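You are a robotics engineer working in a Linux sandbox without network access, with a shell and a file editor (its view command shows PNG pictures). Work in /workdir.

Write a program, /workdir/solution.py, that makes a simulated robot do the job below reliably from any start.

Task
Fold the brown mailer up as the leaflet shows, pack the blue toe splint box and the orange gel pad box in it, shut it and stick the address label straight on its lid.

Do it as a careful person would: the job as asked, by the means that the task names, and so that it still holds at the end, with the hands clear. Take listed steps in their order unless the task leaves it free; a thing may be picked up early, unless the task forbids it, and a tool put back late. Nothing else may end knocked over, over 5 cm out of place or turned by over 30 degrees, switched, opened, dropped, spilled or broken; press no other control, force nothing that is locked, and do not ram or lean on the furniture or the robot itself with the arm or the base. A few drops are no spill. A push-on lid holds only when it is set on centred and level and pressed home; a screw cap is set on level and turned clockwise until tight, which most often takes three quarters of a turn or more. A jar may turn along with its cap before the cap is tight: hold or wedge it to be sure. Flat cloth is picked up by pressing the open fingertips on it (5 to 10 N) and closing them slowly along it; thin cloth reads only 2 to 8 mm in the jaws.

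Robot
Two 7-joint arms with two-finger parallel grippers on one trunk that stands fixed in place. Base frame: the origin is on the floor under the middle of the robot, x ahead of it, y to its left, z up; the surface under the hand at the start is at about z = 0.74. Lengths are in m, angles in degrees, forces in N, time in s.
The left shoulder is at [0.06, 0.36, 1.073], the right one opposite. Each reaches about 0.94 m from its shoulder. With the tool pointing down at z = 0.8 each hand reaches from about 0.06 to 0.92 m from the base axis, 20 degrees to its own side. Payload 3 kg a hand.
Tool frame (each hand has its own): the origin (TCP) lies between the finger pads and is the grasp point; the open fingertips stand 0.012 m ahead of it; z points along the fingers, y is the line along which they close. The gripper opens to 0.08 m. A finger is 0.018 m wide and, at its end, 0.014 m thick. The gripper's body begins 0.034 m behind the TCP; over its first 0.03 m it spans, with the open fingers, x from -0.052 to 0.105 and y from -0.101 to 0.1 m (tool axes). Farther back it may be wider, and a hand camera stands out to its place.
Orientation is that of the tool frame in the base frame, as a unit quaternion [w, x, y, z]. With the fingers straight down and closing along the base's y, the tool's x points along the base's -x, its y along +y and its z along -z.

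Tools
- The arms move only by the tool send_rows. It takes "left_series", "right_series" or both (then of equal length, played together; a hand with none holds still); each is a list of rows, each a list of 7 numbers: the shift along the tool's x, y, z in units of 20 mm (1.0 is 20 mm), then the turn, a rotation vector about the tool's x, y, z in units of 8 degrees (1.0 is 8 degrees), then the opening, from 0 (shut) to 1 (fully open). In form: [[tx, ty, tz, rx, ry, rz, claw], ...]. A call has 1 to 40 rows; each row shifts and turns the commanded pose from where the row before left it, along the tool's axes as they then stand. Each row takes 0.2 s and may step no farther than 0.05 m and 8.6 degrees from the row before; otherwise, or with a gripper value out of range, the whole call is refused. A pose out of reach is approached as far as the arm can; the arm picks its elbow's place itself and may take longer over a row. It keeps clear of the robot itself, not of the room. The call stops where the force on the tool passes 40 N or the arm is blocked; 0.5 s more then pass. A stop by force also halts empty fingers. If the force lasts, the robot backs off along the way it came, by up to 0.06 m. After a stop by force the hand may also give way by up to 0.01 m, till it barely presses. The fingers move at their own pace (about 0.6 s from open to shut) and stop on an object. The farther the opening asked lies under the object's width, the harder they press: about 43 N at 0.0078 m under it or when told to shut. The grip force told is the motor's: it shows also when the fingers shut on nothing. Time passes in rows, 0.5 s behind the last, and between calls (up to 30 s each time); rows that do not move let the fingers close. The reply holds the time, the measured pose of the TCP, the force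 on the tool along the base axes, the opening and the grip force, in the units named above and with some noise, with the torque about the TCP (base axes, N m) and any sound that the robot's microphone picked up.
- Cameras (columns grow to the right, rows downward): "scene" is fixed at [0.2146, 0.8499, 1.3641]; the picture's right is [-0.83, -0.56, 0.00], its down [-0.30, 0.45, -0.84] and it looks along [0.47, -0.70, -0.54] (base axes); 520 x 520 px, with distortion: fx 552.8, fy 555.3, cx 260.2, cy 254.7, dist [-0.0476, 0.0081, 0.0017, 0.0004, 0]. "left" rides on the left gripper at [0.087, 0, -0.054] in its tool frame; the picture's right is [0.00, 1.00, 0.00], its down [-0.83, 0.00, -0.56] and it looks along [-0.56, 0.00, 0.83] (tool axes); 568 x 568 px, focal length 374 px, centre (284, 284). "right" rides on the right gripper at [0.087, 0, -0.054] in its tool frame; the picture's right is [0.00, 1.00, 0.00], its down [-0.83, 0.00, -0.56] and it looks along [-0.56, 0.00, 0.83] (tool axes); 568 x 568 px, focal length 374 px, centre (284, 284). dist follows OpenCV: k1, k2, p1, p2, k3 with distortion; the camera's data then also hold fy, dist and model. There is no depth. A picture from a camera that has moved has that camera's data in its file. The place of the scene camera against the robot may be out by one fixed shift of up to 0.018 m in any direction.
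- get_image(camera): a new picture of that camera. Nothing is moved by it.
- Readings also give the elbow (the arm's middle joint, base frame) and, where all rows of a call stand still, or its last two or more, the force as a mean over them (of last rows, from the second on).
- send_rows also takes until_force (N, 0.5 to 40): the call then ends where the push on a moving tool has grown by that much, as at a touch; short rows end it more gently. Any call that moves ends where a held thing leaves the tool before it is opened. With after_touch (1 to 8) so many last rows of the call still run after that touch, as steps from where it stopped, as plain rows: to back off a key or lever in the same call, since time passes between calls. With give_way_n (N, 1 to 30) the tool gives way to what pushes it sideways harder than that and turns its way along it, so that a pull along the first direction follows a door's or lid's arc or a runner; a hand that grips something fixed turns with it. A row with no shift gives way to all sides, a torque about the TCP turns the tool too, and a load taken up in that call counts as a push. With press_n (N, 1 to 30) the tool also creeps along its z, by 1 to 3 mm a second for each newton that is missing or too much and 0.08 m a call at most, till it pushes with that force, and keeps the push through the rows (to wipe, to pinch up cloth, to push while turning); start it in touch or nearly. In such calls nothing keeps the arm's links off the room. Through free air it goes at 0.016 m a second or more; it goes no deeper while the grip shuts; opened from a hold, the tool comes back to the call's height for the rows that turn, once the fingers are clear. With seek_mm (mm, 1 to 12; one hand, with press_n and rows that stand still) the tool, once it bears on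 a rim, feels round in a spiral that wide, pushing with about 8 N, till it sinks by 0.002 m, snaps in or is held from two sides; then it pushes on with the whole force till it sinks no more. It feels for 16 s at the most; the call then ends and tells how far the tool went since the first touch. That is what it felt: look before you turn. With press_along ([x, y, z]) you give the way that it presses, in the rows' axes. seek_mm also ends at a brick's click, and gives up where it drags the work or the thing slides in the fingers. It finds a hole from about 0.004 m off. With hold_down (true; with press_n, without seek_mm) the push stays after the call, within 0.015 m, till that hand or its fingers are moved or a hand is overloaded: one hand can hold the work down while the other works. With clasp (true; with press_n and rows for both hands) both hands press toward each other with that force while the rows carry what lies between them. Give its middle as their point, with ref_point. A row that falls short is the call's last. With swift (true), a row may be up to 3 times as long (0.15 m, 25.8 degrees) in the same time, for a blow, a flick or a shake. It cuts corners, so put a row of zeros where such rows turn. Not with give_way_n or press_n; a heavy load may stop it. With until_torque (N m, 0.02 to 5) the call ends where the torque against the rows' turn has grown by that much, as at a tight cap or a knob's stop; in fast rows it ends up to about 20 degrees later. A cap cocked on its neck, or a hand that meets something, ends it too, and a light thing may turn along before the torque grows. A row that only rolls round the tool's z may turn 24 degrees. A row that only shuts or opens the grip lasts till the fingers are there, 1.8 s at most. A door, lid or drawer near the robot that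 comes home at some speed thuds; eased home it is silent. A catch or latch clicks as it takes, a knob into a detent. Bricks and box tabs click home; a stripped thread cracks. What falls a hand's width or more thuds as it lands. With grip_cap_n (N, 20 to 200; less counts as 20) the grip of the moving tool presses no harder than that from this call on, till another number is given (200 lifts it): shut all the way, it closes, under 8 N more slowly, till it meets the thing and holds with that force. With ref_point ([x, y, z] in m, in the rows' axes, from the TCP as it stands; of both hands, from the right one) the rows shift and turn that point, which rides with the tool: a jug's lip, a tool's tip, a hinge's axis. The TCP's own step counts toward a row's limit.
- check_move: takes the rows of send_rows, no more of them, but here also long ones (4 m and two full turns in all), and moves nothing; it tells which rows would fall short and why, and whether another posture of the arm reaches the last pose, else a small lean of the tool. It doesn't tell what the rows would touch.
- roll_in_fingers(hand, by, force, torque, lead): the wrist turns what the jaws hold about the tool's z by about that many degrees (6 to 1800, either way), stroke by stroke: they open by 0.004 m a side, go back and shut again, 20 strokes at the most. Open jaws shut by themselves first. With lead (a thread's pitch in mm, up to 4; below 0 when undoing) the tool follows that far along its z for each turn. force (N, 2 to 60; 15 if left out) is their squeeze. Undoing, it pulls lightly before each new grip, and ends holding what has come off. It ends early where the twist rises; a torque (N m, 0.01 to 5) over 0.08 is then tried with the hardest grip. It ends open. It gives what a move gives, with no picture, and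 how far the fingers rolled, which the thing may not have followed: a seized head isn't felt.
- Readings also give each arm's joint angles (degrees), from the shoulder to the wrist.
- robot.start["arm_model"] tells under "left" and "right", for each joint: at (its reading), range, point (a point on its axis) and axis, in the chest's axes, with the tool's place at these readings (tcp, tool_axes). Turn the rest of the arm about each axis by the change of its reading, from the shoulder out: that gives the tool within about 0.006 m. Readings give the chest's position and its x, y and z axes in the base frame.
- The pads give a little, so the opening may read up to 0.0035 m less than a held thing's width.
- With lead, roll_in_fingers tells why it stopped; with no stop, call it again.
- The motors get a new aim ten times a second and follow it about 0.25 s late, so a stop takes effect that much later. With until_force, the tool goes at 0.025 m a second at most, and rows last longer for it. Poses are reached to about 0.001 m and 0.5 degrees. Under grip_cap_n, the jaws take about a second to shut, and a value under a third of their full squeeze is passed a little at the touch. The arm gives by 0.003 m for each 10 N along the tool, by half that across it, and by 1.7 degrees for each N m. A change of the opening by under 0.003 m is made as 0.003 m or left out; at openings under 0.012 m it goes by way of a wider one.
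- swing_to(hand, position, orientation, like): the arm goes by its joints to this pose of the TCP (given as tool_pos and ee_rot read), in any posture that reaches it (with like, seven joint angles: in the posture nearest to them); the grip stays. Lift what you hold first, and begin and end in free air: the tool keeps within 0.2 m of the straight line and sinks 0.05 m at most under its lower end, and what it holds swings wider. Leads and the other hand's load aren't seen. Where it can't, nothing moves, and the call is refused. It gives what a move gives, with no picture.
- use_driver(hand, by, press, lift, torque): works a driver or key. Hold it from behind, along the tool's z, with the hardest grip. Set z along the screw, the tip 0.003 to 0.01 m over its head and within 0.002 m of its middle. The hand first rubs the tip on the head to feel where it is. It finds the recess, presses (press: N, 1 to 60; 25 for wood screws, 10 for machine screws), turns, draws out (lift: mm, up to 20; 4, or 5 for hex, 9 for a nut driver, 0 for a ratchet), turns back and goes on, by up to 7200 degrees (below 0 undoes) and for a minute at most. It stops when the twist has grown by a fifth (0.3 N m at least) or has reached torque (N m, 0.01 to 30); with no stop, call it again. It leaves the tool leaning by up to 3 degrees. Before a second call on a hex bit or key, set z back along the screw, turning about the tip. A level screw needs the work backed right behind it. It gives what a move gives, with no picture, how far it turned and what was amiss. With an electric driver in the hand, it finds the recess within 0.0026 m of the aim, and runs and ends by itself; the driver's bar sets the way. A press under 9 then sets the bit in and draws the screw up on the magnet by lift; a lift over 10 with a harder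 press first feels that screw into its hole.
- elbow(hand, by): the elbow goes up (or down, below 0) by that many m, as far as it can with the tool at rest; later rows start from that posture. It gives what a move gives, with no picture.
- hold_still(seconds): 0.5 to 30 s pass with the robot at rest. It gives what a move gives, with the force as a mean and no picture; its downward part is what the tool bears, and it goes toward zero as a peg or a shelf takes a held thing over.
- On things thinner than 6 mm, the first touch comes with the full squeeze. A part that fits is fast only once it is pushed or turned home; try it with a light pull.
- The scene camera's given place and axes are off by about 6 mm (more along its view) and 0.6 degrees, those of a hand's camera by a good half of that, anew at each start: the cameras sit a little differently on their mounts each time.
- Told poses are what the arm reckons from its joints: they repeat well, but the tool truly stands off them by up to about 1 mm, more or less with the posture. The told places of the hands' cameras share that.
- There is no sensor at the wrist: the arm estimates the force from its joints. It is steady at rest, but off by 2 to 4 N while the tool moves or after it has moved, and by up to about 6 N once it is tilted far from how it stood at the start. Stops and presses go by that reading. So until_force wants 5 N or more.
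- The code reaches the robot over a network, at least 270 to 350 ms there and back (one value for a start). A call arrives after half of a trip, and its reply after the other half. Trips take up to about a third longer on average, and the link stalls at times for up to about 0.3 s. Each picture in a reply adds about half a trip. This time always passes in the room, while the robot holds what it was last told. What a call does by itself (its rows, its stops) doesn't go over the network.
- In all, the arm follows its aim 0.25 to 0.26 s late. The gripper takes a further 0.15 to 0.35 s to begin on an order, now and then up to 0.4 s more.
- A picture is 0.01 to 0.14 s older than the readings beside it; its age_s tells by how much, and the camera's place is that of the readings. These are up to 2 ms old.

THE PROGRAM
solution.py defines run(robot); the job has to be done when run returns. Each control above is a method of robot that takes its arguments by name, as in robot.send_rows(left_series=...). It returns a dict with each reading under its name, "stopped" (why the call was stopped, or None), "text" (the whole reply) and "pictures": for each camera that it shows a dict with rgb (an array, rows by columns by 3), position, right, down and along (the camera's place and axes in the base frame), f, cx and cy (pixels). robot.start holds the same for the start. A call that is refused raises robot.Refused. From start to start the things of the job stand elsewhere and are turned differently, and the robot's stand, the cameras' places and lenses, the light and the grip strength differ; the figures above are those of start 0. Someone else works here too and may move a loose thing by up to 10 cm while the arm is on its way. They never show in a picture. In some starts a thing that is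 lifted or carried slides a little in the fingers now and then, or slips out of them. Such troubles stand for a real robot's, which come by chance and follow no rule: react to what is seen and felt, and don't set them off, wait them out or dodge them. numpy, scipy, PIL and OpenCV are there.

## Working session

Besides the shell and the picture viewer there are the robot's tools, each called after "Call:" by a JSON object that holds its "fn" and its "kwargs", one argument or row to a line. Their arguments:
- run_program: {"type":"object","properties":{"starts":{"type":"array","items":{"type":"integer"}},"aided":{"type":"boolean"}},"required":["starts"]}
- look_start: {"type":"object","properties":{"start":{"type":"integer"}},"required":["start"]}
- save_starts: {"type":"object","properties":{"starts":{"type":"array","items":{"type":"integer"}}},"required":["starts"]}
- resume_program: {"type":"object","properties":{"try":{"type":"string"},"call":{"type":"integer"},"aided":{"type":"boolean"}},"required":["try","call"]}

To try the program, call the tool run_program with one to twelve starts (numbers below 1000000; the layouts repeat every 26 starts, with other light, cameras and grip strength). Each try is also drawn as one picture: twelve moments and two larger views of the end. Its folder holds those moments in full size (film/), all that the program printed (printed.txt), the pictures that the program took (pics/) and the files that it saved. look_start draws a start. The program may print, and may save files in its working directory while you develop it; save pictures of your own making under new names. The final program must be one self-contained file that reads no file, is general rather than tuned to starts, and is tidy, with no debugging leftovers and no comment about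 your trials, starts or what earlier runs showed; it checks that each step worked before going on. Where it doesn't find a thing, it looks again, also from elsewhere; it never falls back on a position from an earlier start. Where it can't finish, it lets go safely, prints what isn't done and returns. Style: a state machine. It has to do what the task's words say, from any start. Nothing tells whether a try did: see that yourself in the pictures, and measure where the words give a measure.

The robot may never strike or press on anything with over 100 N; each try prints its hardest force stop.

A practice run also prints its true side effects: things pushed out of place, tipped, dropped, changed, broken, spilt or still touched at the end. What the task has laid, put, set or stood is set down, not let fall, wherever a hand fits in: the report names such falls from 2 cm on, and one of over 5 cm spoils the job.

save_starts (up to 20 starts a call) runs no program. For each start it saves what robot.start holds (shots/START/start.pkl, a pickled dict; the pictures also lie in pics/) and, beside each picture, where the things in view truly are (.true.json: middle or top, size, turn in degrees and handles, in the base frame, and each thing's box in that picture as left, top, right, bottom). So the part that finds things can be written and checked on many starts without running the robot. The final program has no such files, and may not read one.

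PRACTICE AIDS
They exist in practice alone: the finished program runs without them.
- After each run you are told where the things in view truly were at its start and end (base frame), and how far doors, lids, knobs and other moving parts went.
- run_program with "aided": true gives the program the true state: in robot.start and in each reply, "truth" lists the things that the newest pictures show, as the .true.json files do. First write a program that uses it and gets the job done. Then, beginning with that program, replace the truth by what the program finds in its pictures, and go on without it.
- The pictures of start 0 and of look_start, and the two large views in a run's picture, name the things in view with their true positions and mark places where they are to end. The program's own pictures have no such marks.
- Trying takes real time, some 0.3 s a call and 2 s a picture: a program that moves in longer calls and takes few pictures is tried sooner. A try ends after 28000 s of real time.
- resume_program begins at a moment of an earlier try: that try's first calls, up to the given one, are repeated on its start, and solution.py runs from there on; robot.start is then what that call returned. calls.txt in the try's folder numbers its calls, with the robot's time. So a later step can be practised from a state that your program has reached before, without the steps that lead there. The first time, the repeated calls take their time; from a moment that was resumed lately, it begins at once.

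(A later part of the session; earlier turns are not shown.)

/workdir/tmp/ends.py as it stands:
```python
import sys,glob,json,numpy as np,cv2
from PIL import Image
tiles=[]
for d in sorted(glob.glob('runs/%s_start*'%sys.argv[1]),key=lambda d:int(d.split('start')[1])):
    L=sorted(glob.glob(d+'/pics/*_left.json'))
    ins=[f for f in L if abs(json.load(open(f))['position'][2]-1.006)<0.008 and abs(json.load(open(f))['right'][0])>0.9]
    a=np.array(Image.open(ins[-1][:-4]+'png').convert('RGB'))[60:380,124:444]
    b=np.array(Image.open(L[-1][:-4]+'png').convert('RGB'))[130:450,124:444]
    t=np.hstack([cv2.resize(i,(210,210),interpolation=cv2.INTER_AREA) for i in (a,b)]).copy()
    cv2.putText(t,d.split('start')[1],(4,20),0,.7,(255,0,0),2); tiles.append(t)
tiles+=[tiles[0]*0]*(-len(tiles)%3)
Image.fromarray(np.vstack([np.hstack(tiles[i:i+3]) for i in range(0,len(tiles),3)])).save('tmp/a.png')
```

```bash
cd /workdir; python3 tmp/ends.py 119; sed -n 420,470p runs/119_start66310/calls.txt | awk '{printf "%s:%s:%s ", $1,$2,substr($4,1,3)}'; echo; ls runs/119_start66310/pics | grep png | tail -14 | tr '\n' ' '; echo; sed -n 405,440p runs/119_start67614/calls.txt | awk '{printf "%s:%s:%s ", $1,$2,substr($4,1,3)}'; echo; sed -n 10,100p runs/119_start68920/calls.txt | awk '{printf "%s:%s:%s ", $1,$2,substr($4,1,3)}'
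```

```text
420:978.2:sen 421:979.8:sen 422:990.6:hol 423:992.8:sen 424:995.0:sen 425:998.7:swi 426:1000.2:swi 427:1000.6:get 428:1001.1:get 429:1005.3:sen 430:1005.6:get 431:1014.5:swi 432:1016.8:sen 433:1018.8:sen 434:1020.2:sen 435:1021.6:sen 436:1023.4:sen 437:1025.2:sen 438:1027.0:sen 439:1028.2:swi 440:1032.3:swi 441:1032.6:get 442:1033.1:get 443:1034.1:get 444:1034.6:get 445:1038.4:sen 446:1038.7:get 447:1047.0:swi 448:1049.3:sen 449:1051.3:sen 450:1055.1:sen 451:1056.5:sen 452:1060.6:sen 453:1062.5:swi 454:1062.9:get 455:1065.2:sen 456:1068.4:sen 457:1071.9:sen 458:1073.3:sen 459:1074.9:sen 460:1078.8:sen 461:1080.4:sen 462:1081.6:sen 463:1082.6:sen 464:1083.6:sen 465:1085.5:sen 466:1086.7:sen 467:1088.0:sen 468:1089.8:sen 469:1091.0:sen 470:1092.3:sen 
455_left.png 456_right.png 459_left.png 478_left.png 479_right.png 481_right.png 493_left.png 494_right.png 495_left.png 496_right.png 498_right.png 506_left.png 548_left.png 549_right.png 
405:920.7:sen 406:921.0:get 407:929.0:swi 408:931.2:sen 409:933.2:sen 410:937.0:sen 411:938.4:sen 412:942.8:sen 413:944.9:swi 414:945.2:get 415:947.4:sen 416:950.6:sen 417:954.1:sen 418:955.5:sen 419:957.1:sen 420:958.1:sen 421:959.5:sen 422:960.5:sen 423:962.1:sen 424:965.8:sen 425:967.4:sen 426:968.6:sen 427:969.7:sen 428:970.7:sen 429:972.5:sen 430:973.7:sen 431:975.0:sen 432:976.8:sen 433:978.0:sen 434:979.3:sen 435:981.1:sen 436:982.2:sen 437:983.4:sen 438:984.5:sen 439:986.4:sen 440:987.4:sen 
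10:22.1:sen 11:22.5:get 12:23.0:get 13:26.4:sen 14:26.7:get 15:28.9:sen 16:32.9:sen 17:33.2:get 18:35.8:sen 19:38.3:sen 20:39.5:sen 21:43.2:sen 22:44.4:sen 23:46.0:sen 24:47.3:sen 25:48.7:sen 26:50.8:sen 27:51.1:get 28:54.1:sen 29:54.4:get 30:57.4:sen 31:61.4:sen 32:61.7:get 33:64.4:sen 34:66.8:sen 35:68.1:sen 36:70.4:sen 37:71.5:sen 38:73.7:sen 39:74.9:sen 40:76.3:sen 41:78.3:sen 42:78.7:get 43:83.7:sen 44:85.7:sen 45:86.8:sen 46:87.1:get 47:93.7:sen 48:94.7:sen 49:96.5:sen 50:98.8:sen 51:100.0:swi 52:101.9:swi 53:102.2:get 54:102.7:get 55:106.0:sen 56:108.0:sen 57:109.0:sen 58:109.4:get 59:111.2:sen 60:112.5:sen 61:112.8:get 62:115.3:sen 63:117.0:swi 64:118.3:swi 65:120.5:swi 66:122.5:sen 67:124.6:sen 68:124.9:get 69:128.2:swi 70:130.0:sen 71:132.2:sen 72:133.4:sen 73:138.5:sen 74:144.3:hol 75:147.4:sen 76:148.7:sen 77:151.1:sen 78:153.4:swi 79:155.2:swi 80:155.6:get 81:156.0:get 82:158.9:swi 83:160.9:sen 84:163.0:sen 85:163.4:get 86:166.7:swi 87:168.4:sen 88:170.7:sen 89:171.9:sen 90:177.1:sen 91:182.9:hol 92:186.0:sen 93:187.2:sen 94:189.5:sen 95:191.2:swi 96:193.6:swi 97:194.0:get 98:194.5:get 99:198.0:sen 100:200.1:sen 
```

View /workdir/tmp/a.png

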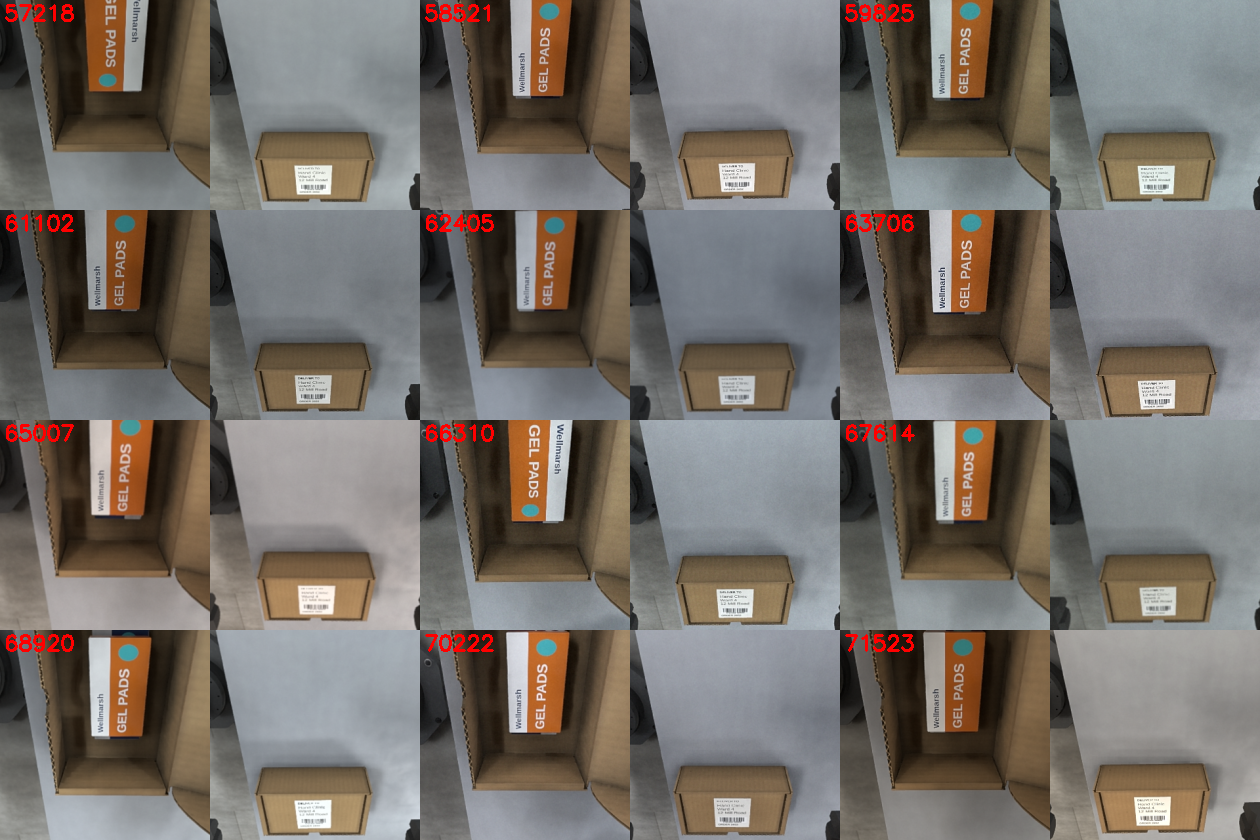

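```bash
cd /workdir && cat > solution.py <<'EOF'
import cv2, numpy as np
def run(robot):
    print('\n'.join(l for l in robot.start['text'].split('\n') if l.startswith(('stop','right_tool','right_force','right_open','right_ee','right_mom','left_tool','left_force','right_joint'))))
    P=[cv2.resize(robot.get_image(camera=c)['pictures'][c]['rgb'][:,:,::-1],(480,480)) for c in ('scene','left','right')]
    cv2.imwrite('p.png',np.hstack(P))
EOF
```

```text
(no output)
```

Call:
{"fn": "resume_program", "kwargs": {
  "try": "119_start66310",
  "call": 434
}}

```text
start 66310: the program ran to its end; ended at 1022 s after 3 calls; force stops 1, the hardest at 40 N; side effects: parcel label is still touched; picture: runs/120_start66310/film.png
truly, at the start (base frame, m): brown mailer middle [0.539, 0.107, 0.741], turned -85.0 degrees; blue toe splint box middle [0.55, 0.437, 0.749], turned 19.0 degrees; brown mailer inside top [0.543, 0.107, 0.743], turned -85.0 degrees; orange gel pad box middle [0.754, 0.361, 0.748], turned -117.0 degrees; address label middle [0.662, -0.206, 0.815], turned -68.0 degrees; brown mailer right front ear middle [0.464, -0.015, 0.741], turned to -0.0 degrees (shut 90.0, open 0.0); brown mailer left inner wall middle [0.521, 0.297, 0.741], turned to 0.0 degrees (shut 90.0, open 0.0); brown mailer left front ear middle [0.443, 0.214, 0.741], turned to -0.0 degrees (shut 90.0, open 0.0); brown mailer left wall top middle [0.524, 0.264, 0.741], turned to 0.0 degrees (shut 90.0, open 0.0); brown mailer right outer wall middle [0.55, -0.017, 0.741], turned to -0.0 degrees (shut 90.0, open 0.0); brown mailer right wall top middle [0.553, -0.05, 0.741], turned to 0.0 degrees (shut 90.0, open 0.0); brown mailer left outer wall middle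 [0.527, 0.23, 0.741], turned to -0.0 degrees (shut 90.0, open 0.0); brown mailer front wall middle [0.452, 0.099, 0.741], turned to -0.0 degrees (shut 90.0, open 0.0); brown mailer right inner wall middle [0.556, -0.083, 0.741], turned to 0.0 degrees (shut 90.0, open 0.0); brown mailer left back ear middle [0.614, 0.229, 0.741], turned to 0.0 degrees (shut 90.0, open 0.0); brown mailer right back ear middle [0.634, 0.0, 0.741], turned to 0.0 degrees (shut 90.0, open 0.0)
truly, at the end (base frame, m): brown mailer middle [0.573, 0.137, 0.741], turned 1.0 degrees; address label middle [0.663, -0.204, 0.824], turned -66.0 degrees; label feeder middle [0.702, -0.19, 0.777], turned -68.0 degrees; brown mailer front wall middle [0.574, 0.08, 0.772], turned to 89.2 degrees (shut 90.0, open 0.0); brown mailer back wall middle [0.572, 0.192, 0.772], turned to 91.2 degrees (shut 90.0, open 0.0); brown mailer lid middle [0.573, 0.137, 0.8], turned to 91.2 degrees (shut 90.0, open 0.0); brown mailer right wall top middle [0.663, 0.138, 0.803], turned to 86.2 degrees (shut 90.0, open 0.0); brown mailer left wall top middle [0.483, 0.136, 0.803], turned to 88.2 degrees (shut 90.0, open 0.0); brown mailer right inner wall middle [0.659, 0.138, 0.773], turned to 93.1 degrees (shut 90.0, open 0.0); brown mailer right outer wall middle [0.667, 0.138, 0.772], turned to 89.6 degrees (shut 90.0, open 0.0); brown mailer left inner wall middle [0.487, 0.136, 0.773], turned to 91.1 degrees (shut 90.0, open 0.0); brown mailer left outer wall middle [0.479, 0.136, 0.772], turned to 89.5 degrees (shut 90.0, open 0.0)
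truly, parts that move: brown mailer right front ear turns from 90 (shut) to 0 (open) degrees: -0 at the start, -0 to 148.5 on the way, 89.5 at the end; brown mailer left inner wall turns from 90 (shut) to 0 (open) degrees: 0 at the start, 0 to 108.3 on the way, 91.1 at the end; brown mailer left front ear turns from 90 (shut) to 0 (open) degrees: -0 at the start, -0 to 151.4 on the way, 89.5 at the end; brown mailer left wall top turns from 90 (shut) to 0 (open) degrees: 0 at the start, 0 to 98.2 on the way, 88.2 at the end; brown mailer right outer wall turns from 90 (shut) to 0 (open) degrees: -0 at the start, -0 to 90.5 on the way, 89.6 at the end; brown mailer right wall top turns from 90 (shut) to 0 (open) degrees: 0 at the start, 0 to 88.7 on the way, 86.2 at the end; brown mailer left outer wall turns from 90 (shut) to 0 (open) degrees: -0 at the start, -0.5 to 90.4 on the way, 89.5 at the end; brown mailer front wall turns from 90 (shut) to 0 (open) degrees: -0 at the start, -0 to 131.6 on the way, 89.2 at the end
left_tool_pos: [0.5744, 0.4116, 1.0219]
left_force: [-0.5, 0.0, -0.7]
right_tool_pos: [0.6271, -0.2231, 0.8301]
right_ee_rot: [0.221, 0.39, 0.771, 0.452]
right_force: [0.0, -2.4, -1.2]
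right_moment: [0.56, 0.28, -0.08]
right_opening: 0.0011
right_joint angles: [10.9, 26.0, -1.3, 129.6, 141.1, 40.1, -71.3]
stops so far: 1, the hardest at 40 N
stopped in row 3 (right hand): the force on the tool passed its limit at 40 N (the readings are from after the stop); the commanded pose is now the measured one
```

Call:
{"fn": "resume_program", "kwargs": {
  "try": "119_start68920",
  "call": 47
}}

```text
start 68920: the program ran to its end; ended at 95 s after 3 calls; force stops 1, the hardest at 40 N; side effects: parcel left side is still touched; picture: runs/121_start68920/film.png
truly, at the start (base frame, m): brown mailer middle [0.681, -0.003, 0.741], turned 49.0 degrees; blue toe splint box middle [0.545, 0.347, 0.749], turned -179.0 degrees; brown mailer inside top [0.678, 0.0, 0.743], turned 49.0 degrees; orange gel pad box middle [0.728, 0.365, 0.748], turned 76.0 degrees; address label middle [0.535, -0.34, 0.815], turned -98.0 degrees; brown mailer tuck flap middle [0.488, 0.163, 0.741], turned to -0.0 degrees (shut 90.0, open 0.0); label feeder middle [0.577, -0.346, 0.777], turned -98.0 degrees; brown mailer left inner wall middle [0.557, -0.148, 0.741], turned to 0.0 degrees (shut 90.0, open 0.0); brown mailer left wall top middle [0.578, -0.123, 0.741], turned to 0.0 degrees (shut 90.0, open 0.0); brown mailer lid middle [0.55, 0.11, 0.741], turned to -0.0 degrees (shut 90.0, open 0.0); brown mailer left front ear middle [0.671, -0.146, 0.741], turned to -0.0 degrees (shut 90.0, open 0.0); brown mailer right lid wing middle [0.618, 0.189, 0.741], turned to 0.0 degrees (shut 90.0, open 0.0); brown mailer left outer wall middle [0.6, -0.097, 0.741], turned to -0.0 degrees (shut 90.0, open 0.0); brown mailer left lid wing middle [0.482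, 0.031, 0.741], turned to 0.0 degrees (shut 90.0, open 0.0); brown mailer left back ear middle [0.541, -0.034, 0.741], turned to 0.0 degrees (shut 90.0, open 0.0); brown mailer front wall middle [0.747, -0.059, 0.741], turned to 0.0 degrees (shut 90.0, open 0.0)
truly, at the end (base frame, m): brown mailer middle [0.573, 0.095, 0.742], turned 87.0 degrees; blue toe splint box middle [0.556, 0.475, 0.749], turned -179.0 degrees; brown mailer inside top [0.569, 0.095, 0.743], turned 87.0 degrees; orange gel pad box middle [0.736, 0.396, 0.748], turned -180.0 degrees; address label middle [0.535, -0.34, 0.815], turned -98.0 degrees; brown mailer left outer wall middle [0.566, -0.029, 0.741], turned to -0.0 degrees (shut 90.0, open 0.0); brown mailer left wall top middle [0.564, -0.063, 0.742], turned to 0.2 degrees (shut 90.0, open 0.0); brown mailer left inner wall middle [0.563, -0.096, 0.742], turned to 0.0 degrees (shut 90.0, open 0.0); brown mailer left back ear middle [0.481, -0.015, 0.742], turned to -0.0 degrees (shut 90.0, open 0.0); brown mailer left front ear middle [0.652, -0.025, 0.742], turned to 0.0 degrees (shut 90.0, open 0.0); brown mailer back wall middle [0.486, 0.1, 0.742], turned to 0.0 degrees (shut 90.0, open 0.0); brown mailer front wall middle [0.66, 0.09, 0.742], turned to 0.0 degrees (shut 90.0, open 0.0); brown mailer left lid wing middle [0.395, 0.0, 0.742], turned to 0.0 degrees (shut 90.0, open 0.0); brown mailer lid middle [0.401, 0.104, 0.741], turned to -0.0 degrees (shut 90.0, open 0.0); brown mailer right outer wall middle [0.58, 0.219, 0.742], turned to 0.0 degrees (shut 90.0, open 0.0); brown mailer right back ear middle [0.494, 0.214, 0.742], turned to 0.0 degrees (shut 90.0, open 0.0)
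truly, parts that move: brown mailer tuck flap turns from 90 (shut) to 0 (open) degrees: -0 at the start, -0 to -0 on the way, -0 at the end; brown mailer left inner wall turns from 90 (shut) to 0 (open) degrees: 0 at the start, 0 to 0 on the way, 0 at the end; brown mailer left wall top turns from 90 (shut) to 0 (open) degrees: 0 at the start, 0 to 0.2 on the way, 0.2 at the end; brown mailer lid turns from 90 (shut) to 0 (open) degrees: -0 at the start, -0 to -0 on the way, -0 at the end; brown mailer left front ear turns from 90 (shut) to 0 (open) degrees: -0 at the start, -0 to -0 on the way, 0 at the end; brown mailer right lid wing turns from 90 (shut) to 0 (open) degrees: 0 at the start, 0 to 0 on the way, 0 at the end; brown mailer left outer wall turns from 90 (shut) to 0 (open) degrees: -0 at the start, -0 to -0 on the way, -0 at the end; brown mailer left lid wing turns from 90 (shut) to 0 (open) degrees: 0 at the start, 0 to 0 on the way, 0 at the end
left_tool_pos: [0.5074, 0.3216, 1.022]
left_force: [1.7, 0.0, -0.4]
right_tool_pos: [0.5622, -0.0274, 0.7553]
right_ee_rot: [0.001, 0.715, -0.699, 0.001]
right_force: [-0.7, 0.2, 0.7]
right_moment: [-0.05, -0.01, 0.06]
right_opening: 0.08
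right_joint angles: [15.8, 41.2, 16.8, 112.4, -22.9, 29.6, -42.6]
stops so far: 1, the hardest at 40 N
stopped in row 26 (right hand): the force on the tool passed its limit at 40 N (the readings are from after the stop); the commanded pose is now the measured one
```

Call:
{"fn": "resume_program", "kwargs": {
  "try": "119_start67614",
  "call": 421
}}

```text
start 67614: the program ran to its end; ended at 961 s after 3 calls; force stops 1, the hardest at 40 N; side effects: parcel label is still touched; picture: runs/122_start67614/film.png
truly, at the start (base frame, m): brown mailer middle [0.569, 0.002, 0.741], turned 39.0 degrees; blue toe splint box middle [0.513, 0.421, 0.749], turned 146.0 degrees; brown mailer inside top [0.567, 0.005, 0.743], turned 39.0 degrees; orange gel pad box middle [0.679, 0.488, 0.748], turned -154.0 degrees; address label middle [0.5, -0.233, 0.815], turned -85.0 degrees; label feeder middle [0.543, -0.229, 0.777], turned -85.0 degrees; brown mailer tuck flap middle [0.41, 0.2, 0.741], turned to -0.0 degrees (shut 90.0, open 0.0); brown mailer left front ear middle [0.534, -0.137, 0.741], turned to -0.0 degrees (shut 90.0, open 0.0); brown mailer front wall middle [0.624, -0.066, 0.741], turned to 0.0 degrees (shut 90.0, open 0.0); brown mailer right lid wing middle [0.542, 0.202, 0.741], turned to 0.0 degrees (shut 90.0, open 0.0); brown mailer left outer wall middle [0.473, -0.076, 0.741], turned to -0.0 degrees (shut 90.0, open 0.0); brown mailer lid middle [0.461, 0.136, 0.741], turned to -0.0 degrees (shut 90.0, open 0.0); brown mailer left wall top middle [0.446, -0.097, 0.741], turned to 0.0 degrees (shut 90.0, open 0.0); brown mailer left inner wall middle [0.421, -0.118, 0.741], turned to 0.0 degrees (shut 90.0, open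 0.0); brown mailer right front ear middle [0.713, 0.007, 0.741], turned to -0.0 degrees (shut 90.0, open 0.0); brown mailer left back ear middle [0.426, -0.004, 0.741], turned to 0.0 degrees (shut 90.0, open 0.0)
truly, at the end (base frame, m): brown mailer middle [0.522, 0.141, 0.741], turned 1.0 degrees; address label middle [0.523, 0.144, 0.812], turned 2.0 degrees; brown mailer lid middle [0.522, 0.141, 0.8], turned to 91.3 degrees (shut 90.0, open 0.0); brown mailer back wall middle [0.522, 0.197, 0.772], turned to 91.1 degrees (shut 90.0, open 0.0); brown mailer tuck flap middle [0.523, 0.087, 0.771], turned to 88.3 degrees (shut 90.0, open 0.0); brown mailer front wall middle [0.523, 0.084, 0.772], turned to 89.3 degrees (shut 90.0, open 0.0); brown mailer right wall top middle [0.613, 0.142, 0.803], turned to 85.8 degrees (shut 90.0, open 0.0); brown mailer left wall top middle [0.432, 0.139, 0.803], turned to 88.7 degrees (shut 90.0, open 0.0); brown mailer left lid wing middle [0.44, 0.14, 0.778], turned to 89.0 degrees (shut 90.0, open 0.0); brown mailer left inner wall middle [0.436, 0.139, 0.773], turned to 90.7 degrees (shut 90.0, open 0.0); brown mailer right inner wall middle [0.609, 0.142, 0.773], turned to 93.5 degrees (shut 90.0, open 0.0); brown mailer left outer wall middle [0.429, 0.139, 0.772], turned to 89.5 degrees (shut 90.0, open 0.0); label feeder middle [0.543, -0.229, 0.777], turned -85.0 degrees
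truly, parts that move: brown mailer tuck flap turns from 90 (shut) to 0 (open) degrees: -0 at the start, -0 to 161.5 on the way, 88.3 at the end; brown mailer left front ear turns from 90 (shut) to 0 (open) degrees: -0 at the start, -0 to 149.8 on the way, 89.5 at the end; brown mailer front wall turns from 90 (shut) to 0 (open) degrees: 0 at the start, 0 to 132.8 on the way, 89.3 at the end; brown mailer right lid wing turns from 90 (shut) to 0 (open) degrees: 0 at the start, 0 to 149.7 on the way, 89 at the end; brown mailer left outer wall turns from 90 (shut) to 0 (open) degrees: -0 at the start, -0.3 to 90.4 on the way, 89.5 at the end; brown mailer lid turns from 90 (shut) to 0 (open) degrees: -0 at the start, -113.4 to 91.4 on the way, 91.3 at the end; brown mailer left wall top turns from 90 (shut) to 0 (open) degrees: 0 at the start, 0 to 99.2 on the way, 88.7 at the end; brown mailer left inner wall turns from 90 (shut) to 0 (open) degrees: 0 at the start, 0 to 108 on the way, 90.7 at the end
left_tool_pos: [0.5207, 0.172, 0.8185]
left_force: [-0.3, -0.2, 1.1]
right_tool_pos: [0.5272, 0.1076, 0.8278]
right_ee_rot: [-0.129, -0.217, 0.838, 0.484]
right_force: [-0.6, 3.0, 1.0]
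right_moment: [-0.38, -0.22, 0.06]
right_opening: 0.0187
right_joint angles: [21.6, 44.9, 13.1, 98.9, 65.0, 58.8, -45.2]
stops so far: 1, the hardest at 40 N
stopped in row 4 (left hand): the force on the tool passed its limit at 40 N (the readings are from after the stop); the commanded pose is now the measured one
```

```bash
cd /workdir && cp tmp/prog_119.py solution.py && python3 - <<'EOF'
import cv2,numpy as np,glob
cv2.imwrite('tmp/b.png',np.vstack([cv2.imread(f) for f in sorted(glob.glob('runs/12[0-2]_*/p.png'))]))
EOF
```

```text
(no output)
```

View /workdir/tmp/b.png

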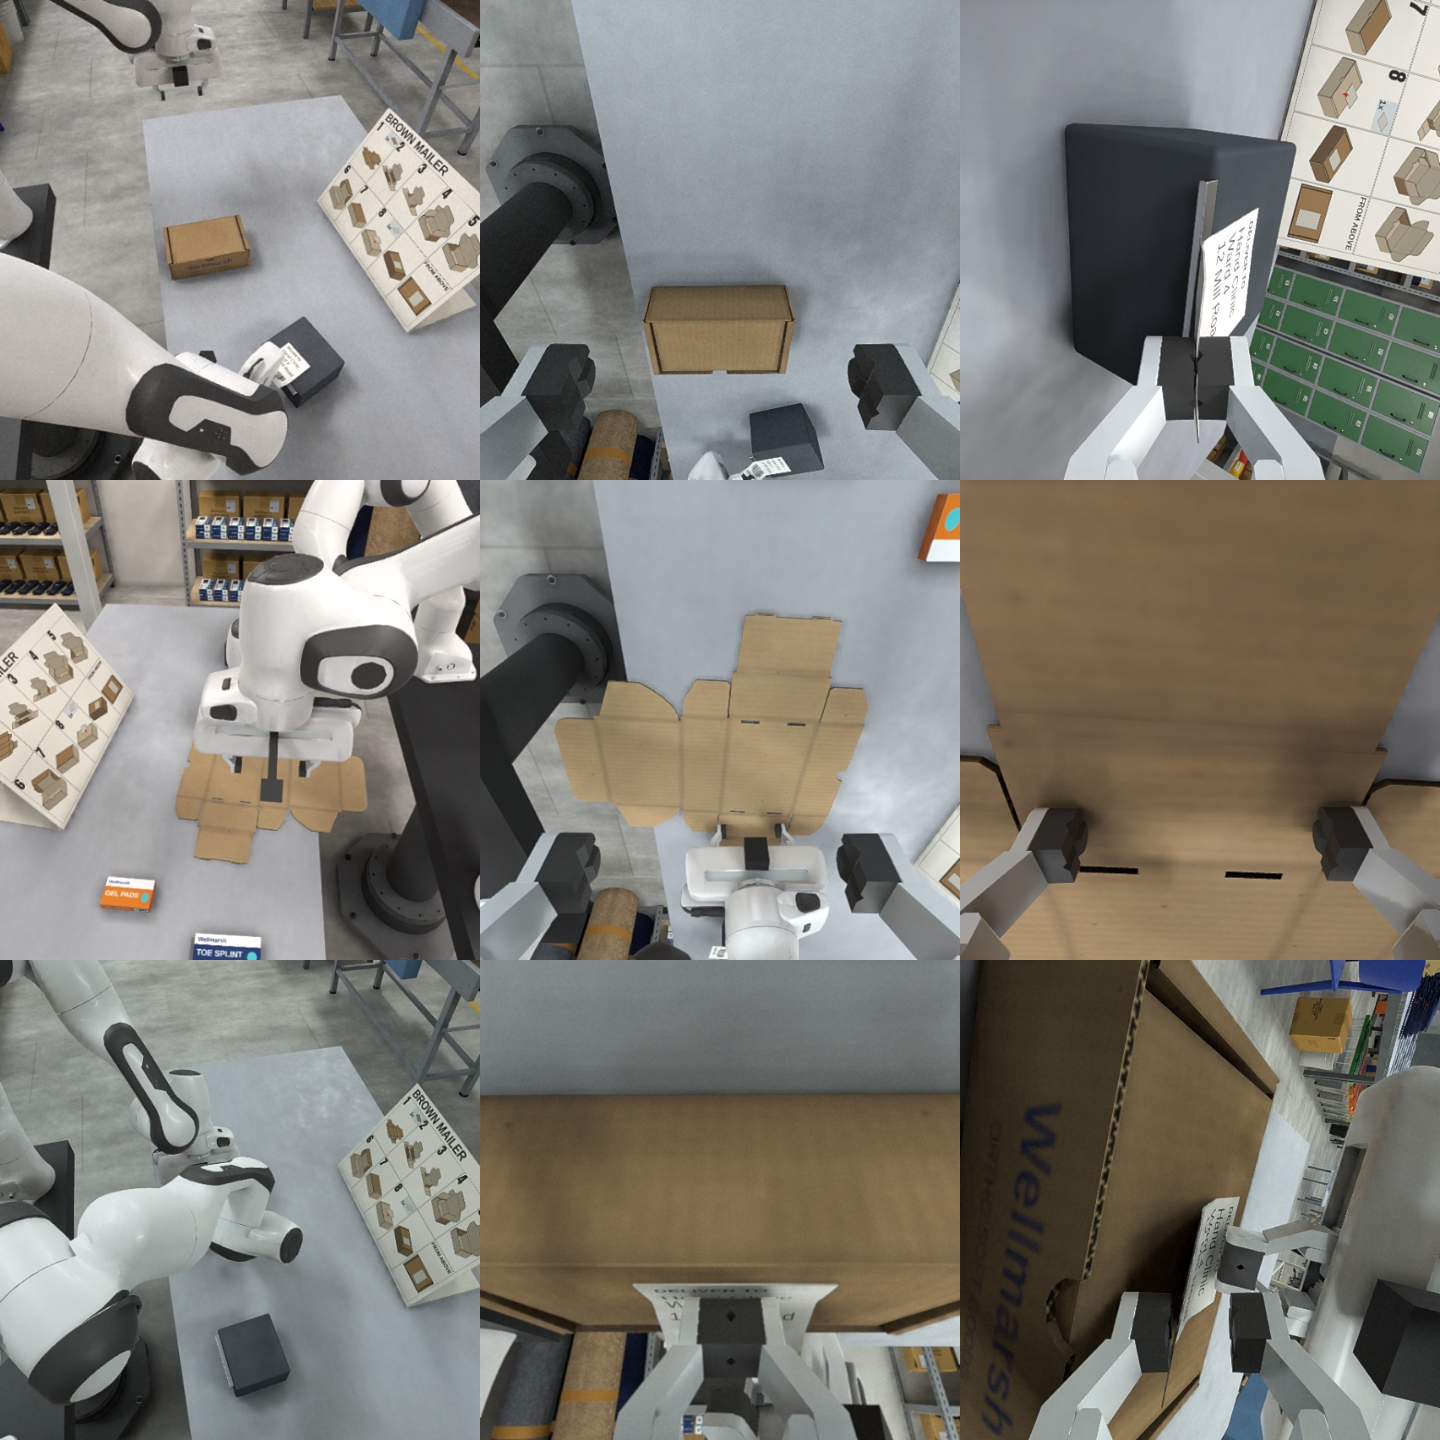

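```bash
cd /workdir && cmp solution.py runs/119_start57218/solution.py && echo same && python3 - <<'EOF'
import cv2,numpy as np,glob,json
tiles=[]
for d in sorted(glob.glob('runs/119_*')):
    best=None
    for f in sorted(glob.glob(d+'/pics/[34]*_left.png')):
        im=cv2.imread(f).astype(float); c=im[120:420,150:420]; b,g,r=c[...,0],c[...,1],c[...,2]
        blue=((b>1.4*r)&(b>40)).mean(); brown=((r>1.35*b)&(r<1.75*g)).mean(); orange=((r>1.9*g)&(r>110)).mean()
        s=blue*(brown>.35)*(orange<.01)
        if best is None or s>best[0]: best=(s,f)
    t=cv2.resize(cv2.imread(best[1])[20:470,60:510],(190,190)); cv2.putText(t,d[14:],(2,16),0,.6,(0,0,255),2); tiles.append(t)
cv2.imwrite('tmp/b.png',np.vstack([np.hstack(tiles[:6]),np.hstack(tiles[6:])]))
EOF
```

```text
same
```

View /workdir/tmp/b.png

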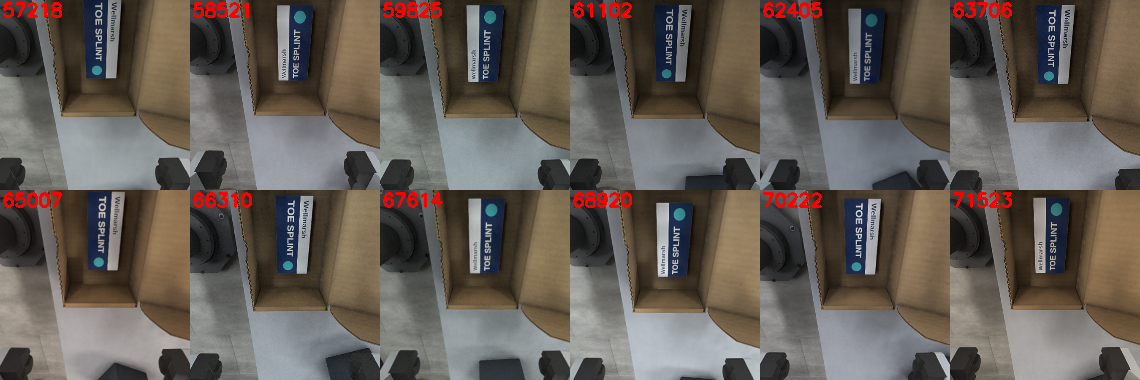

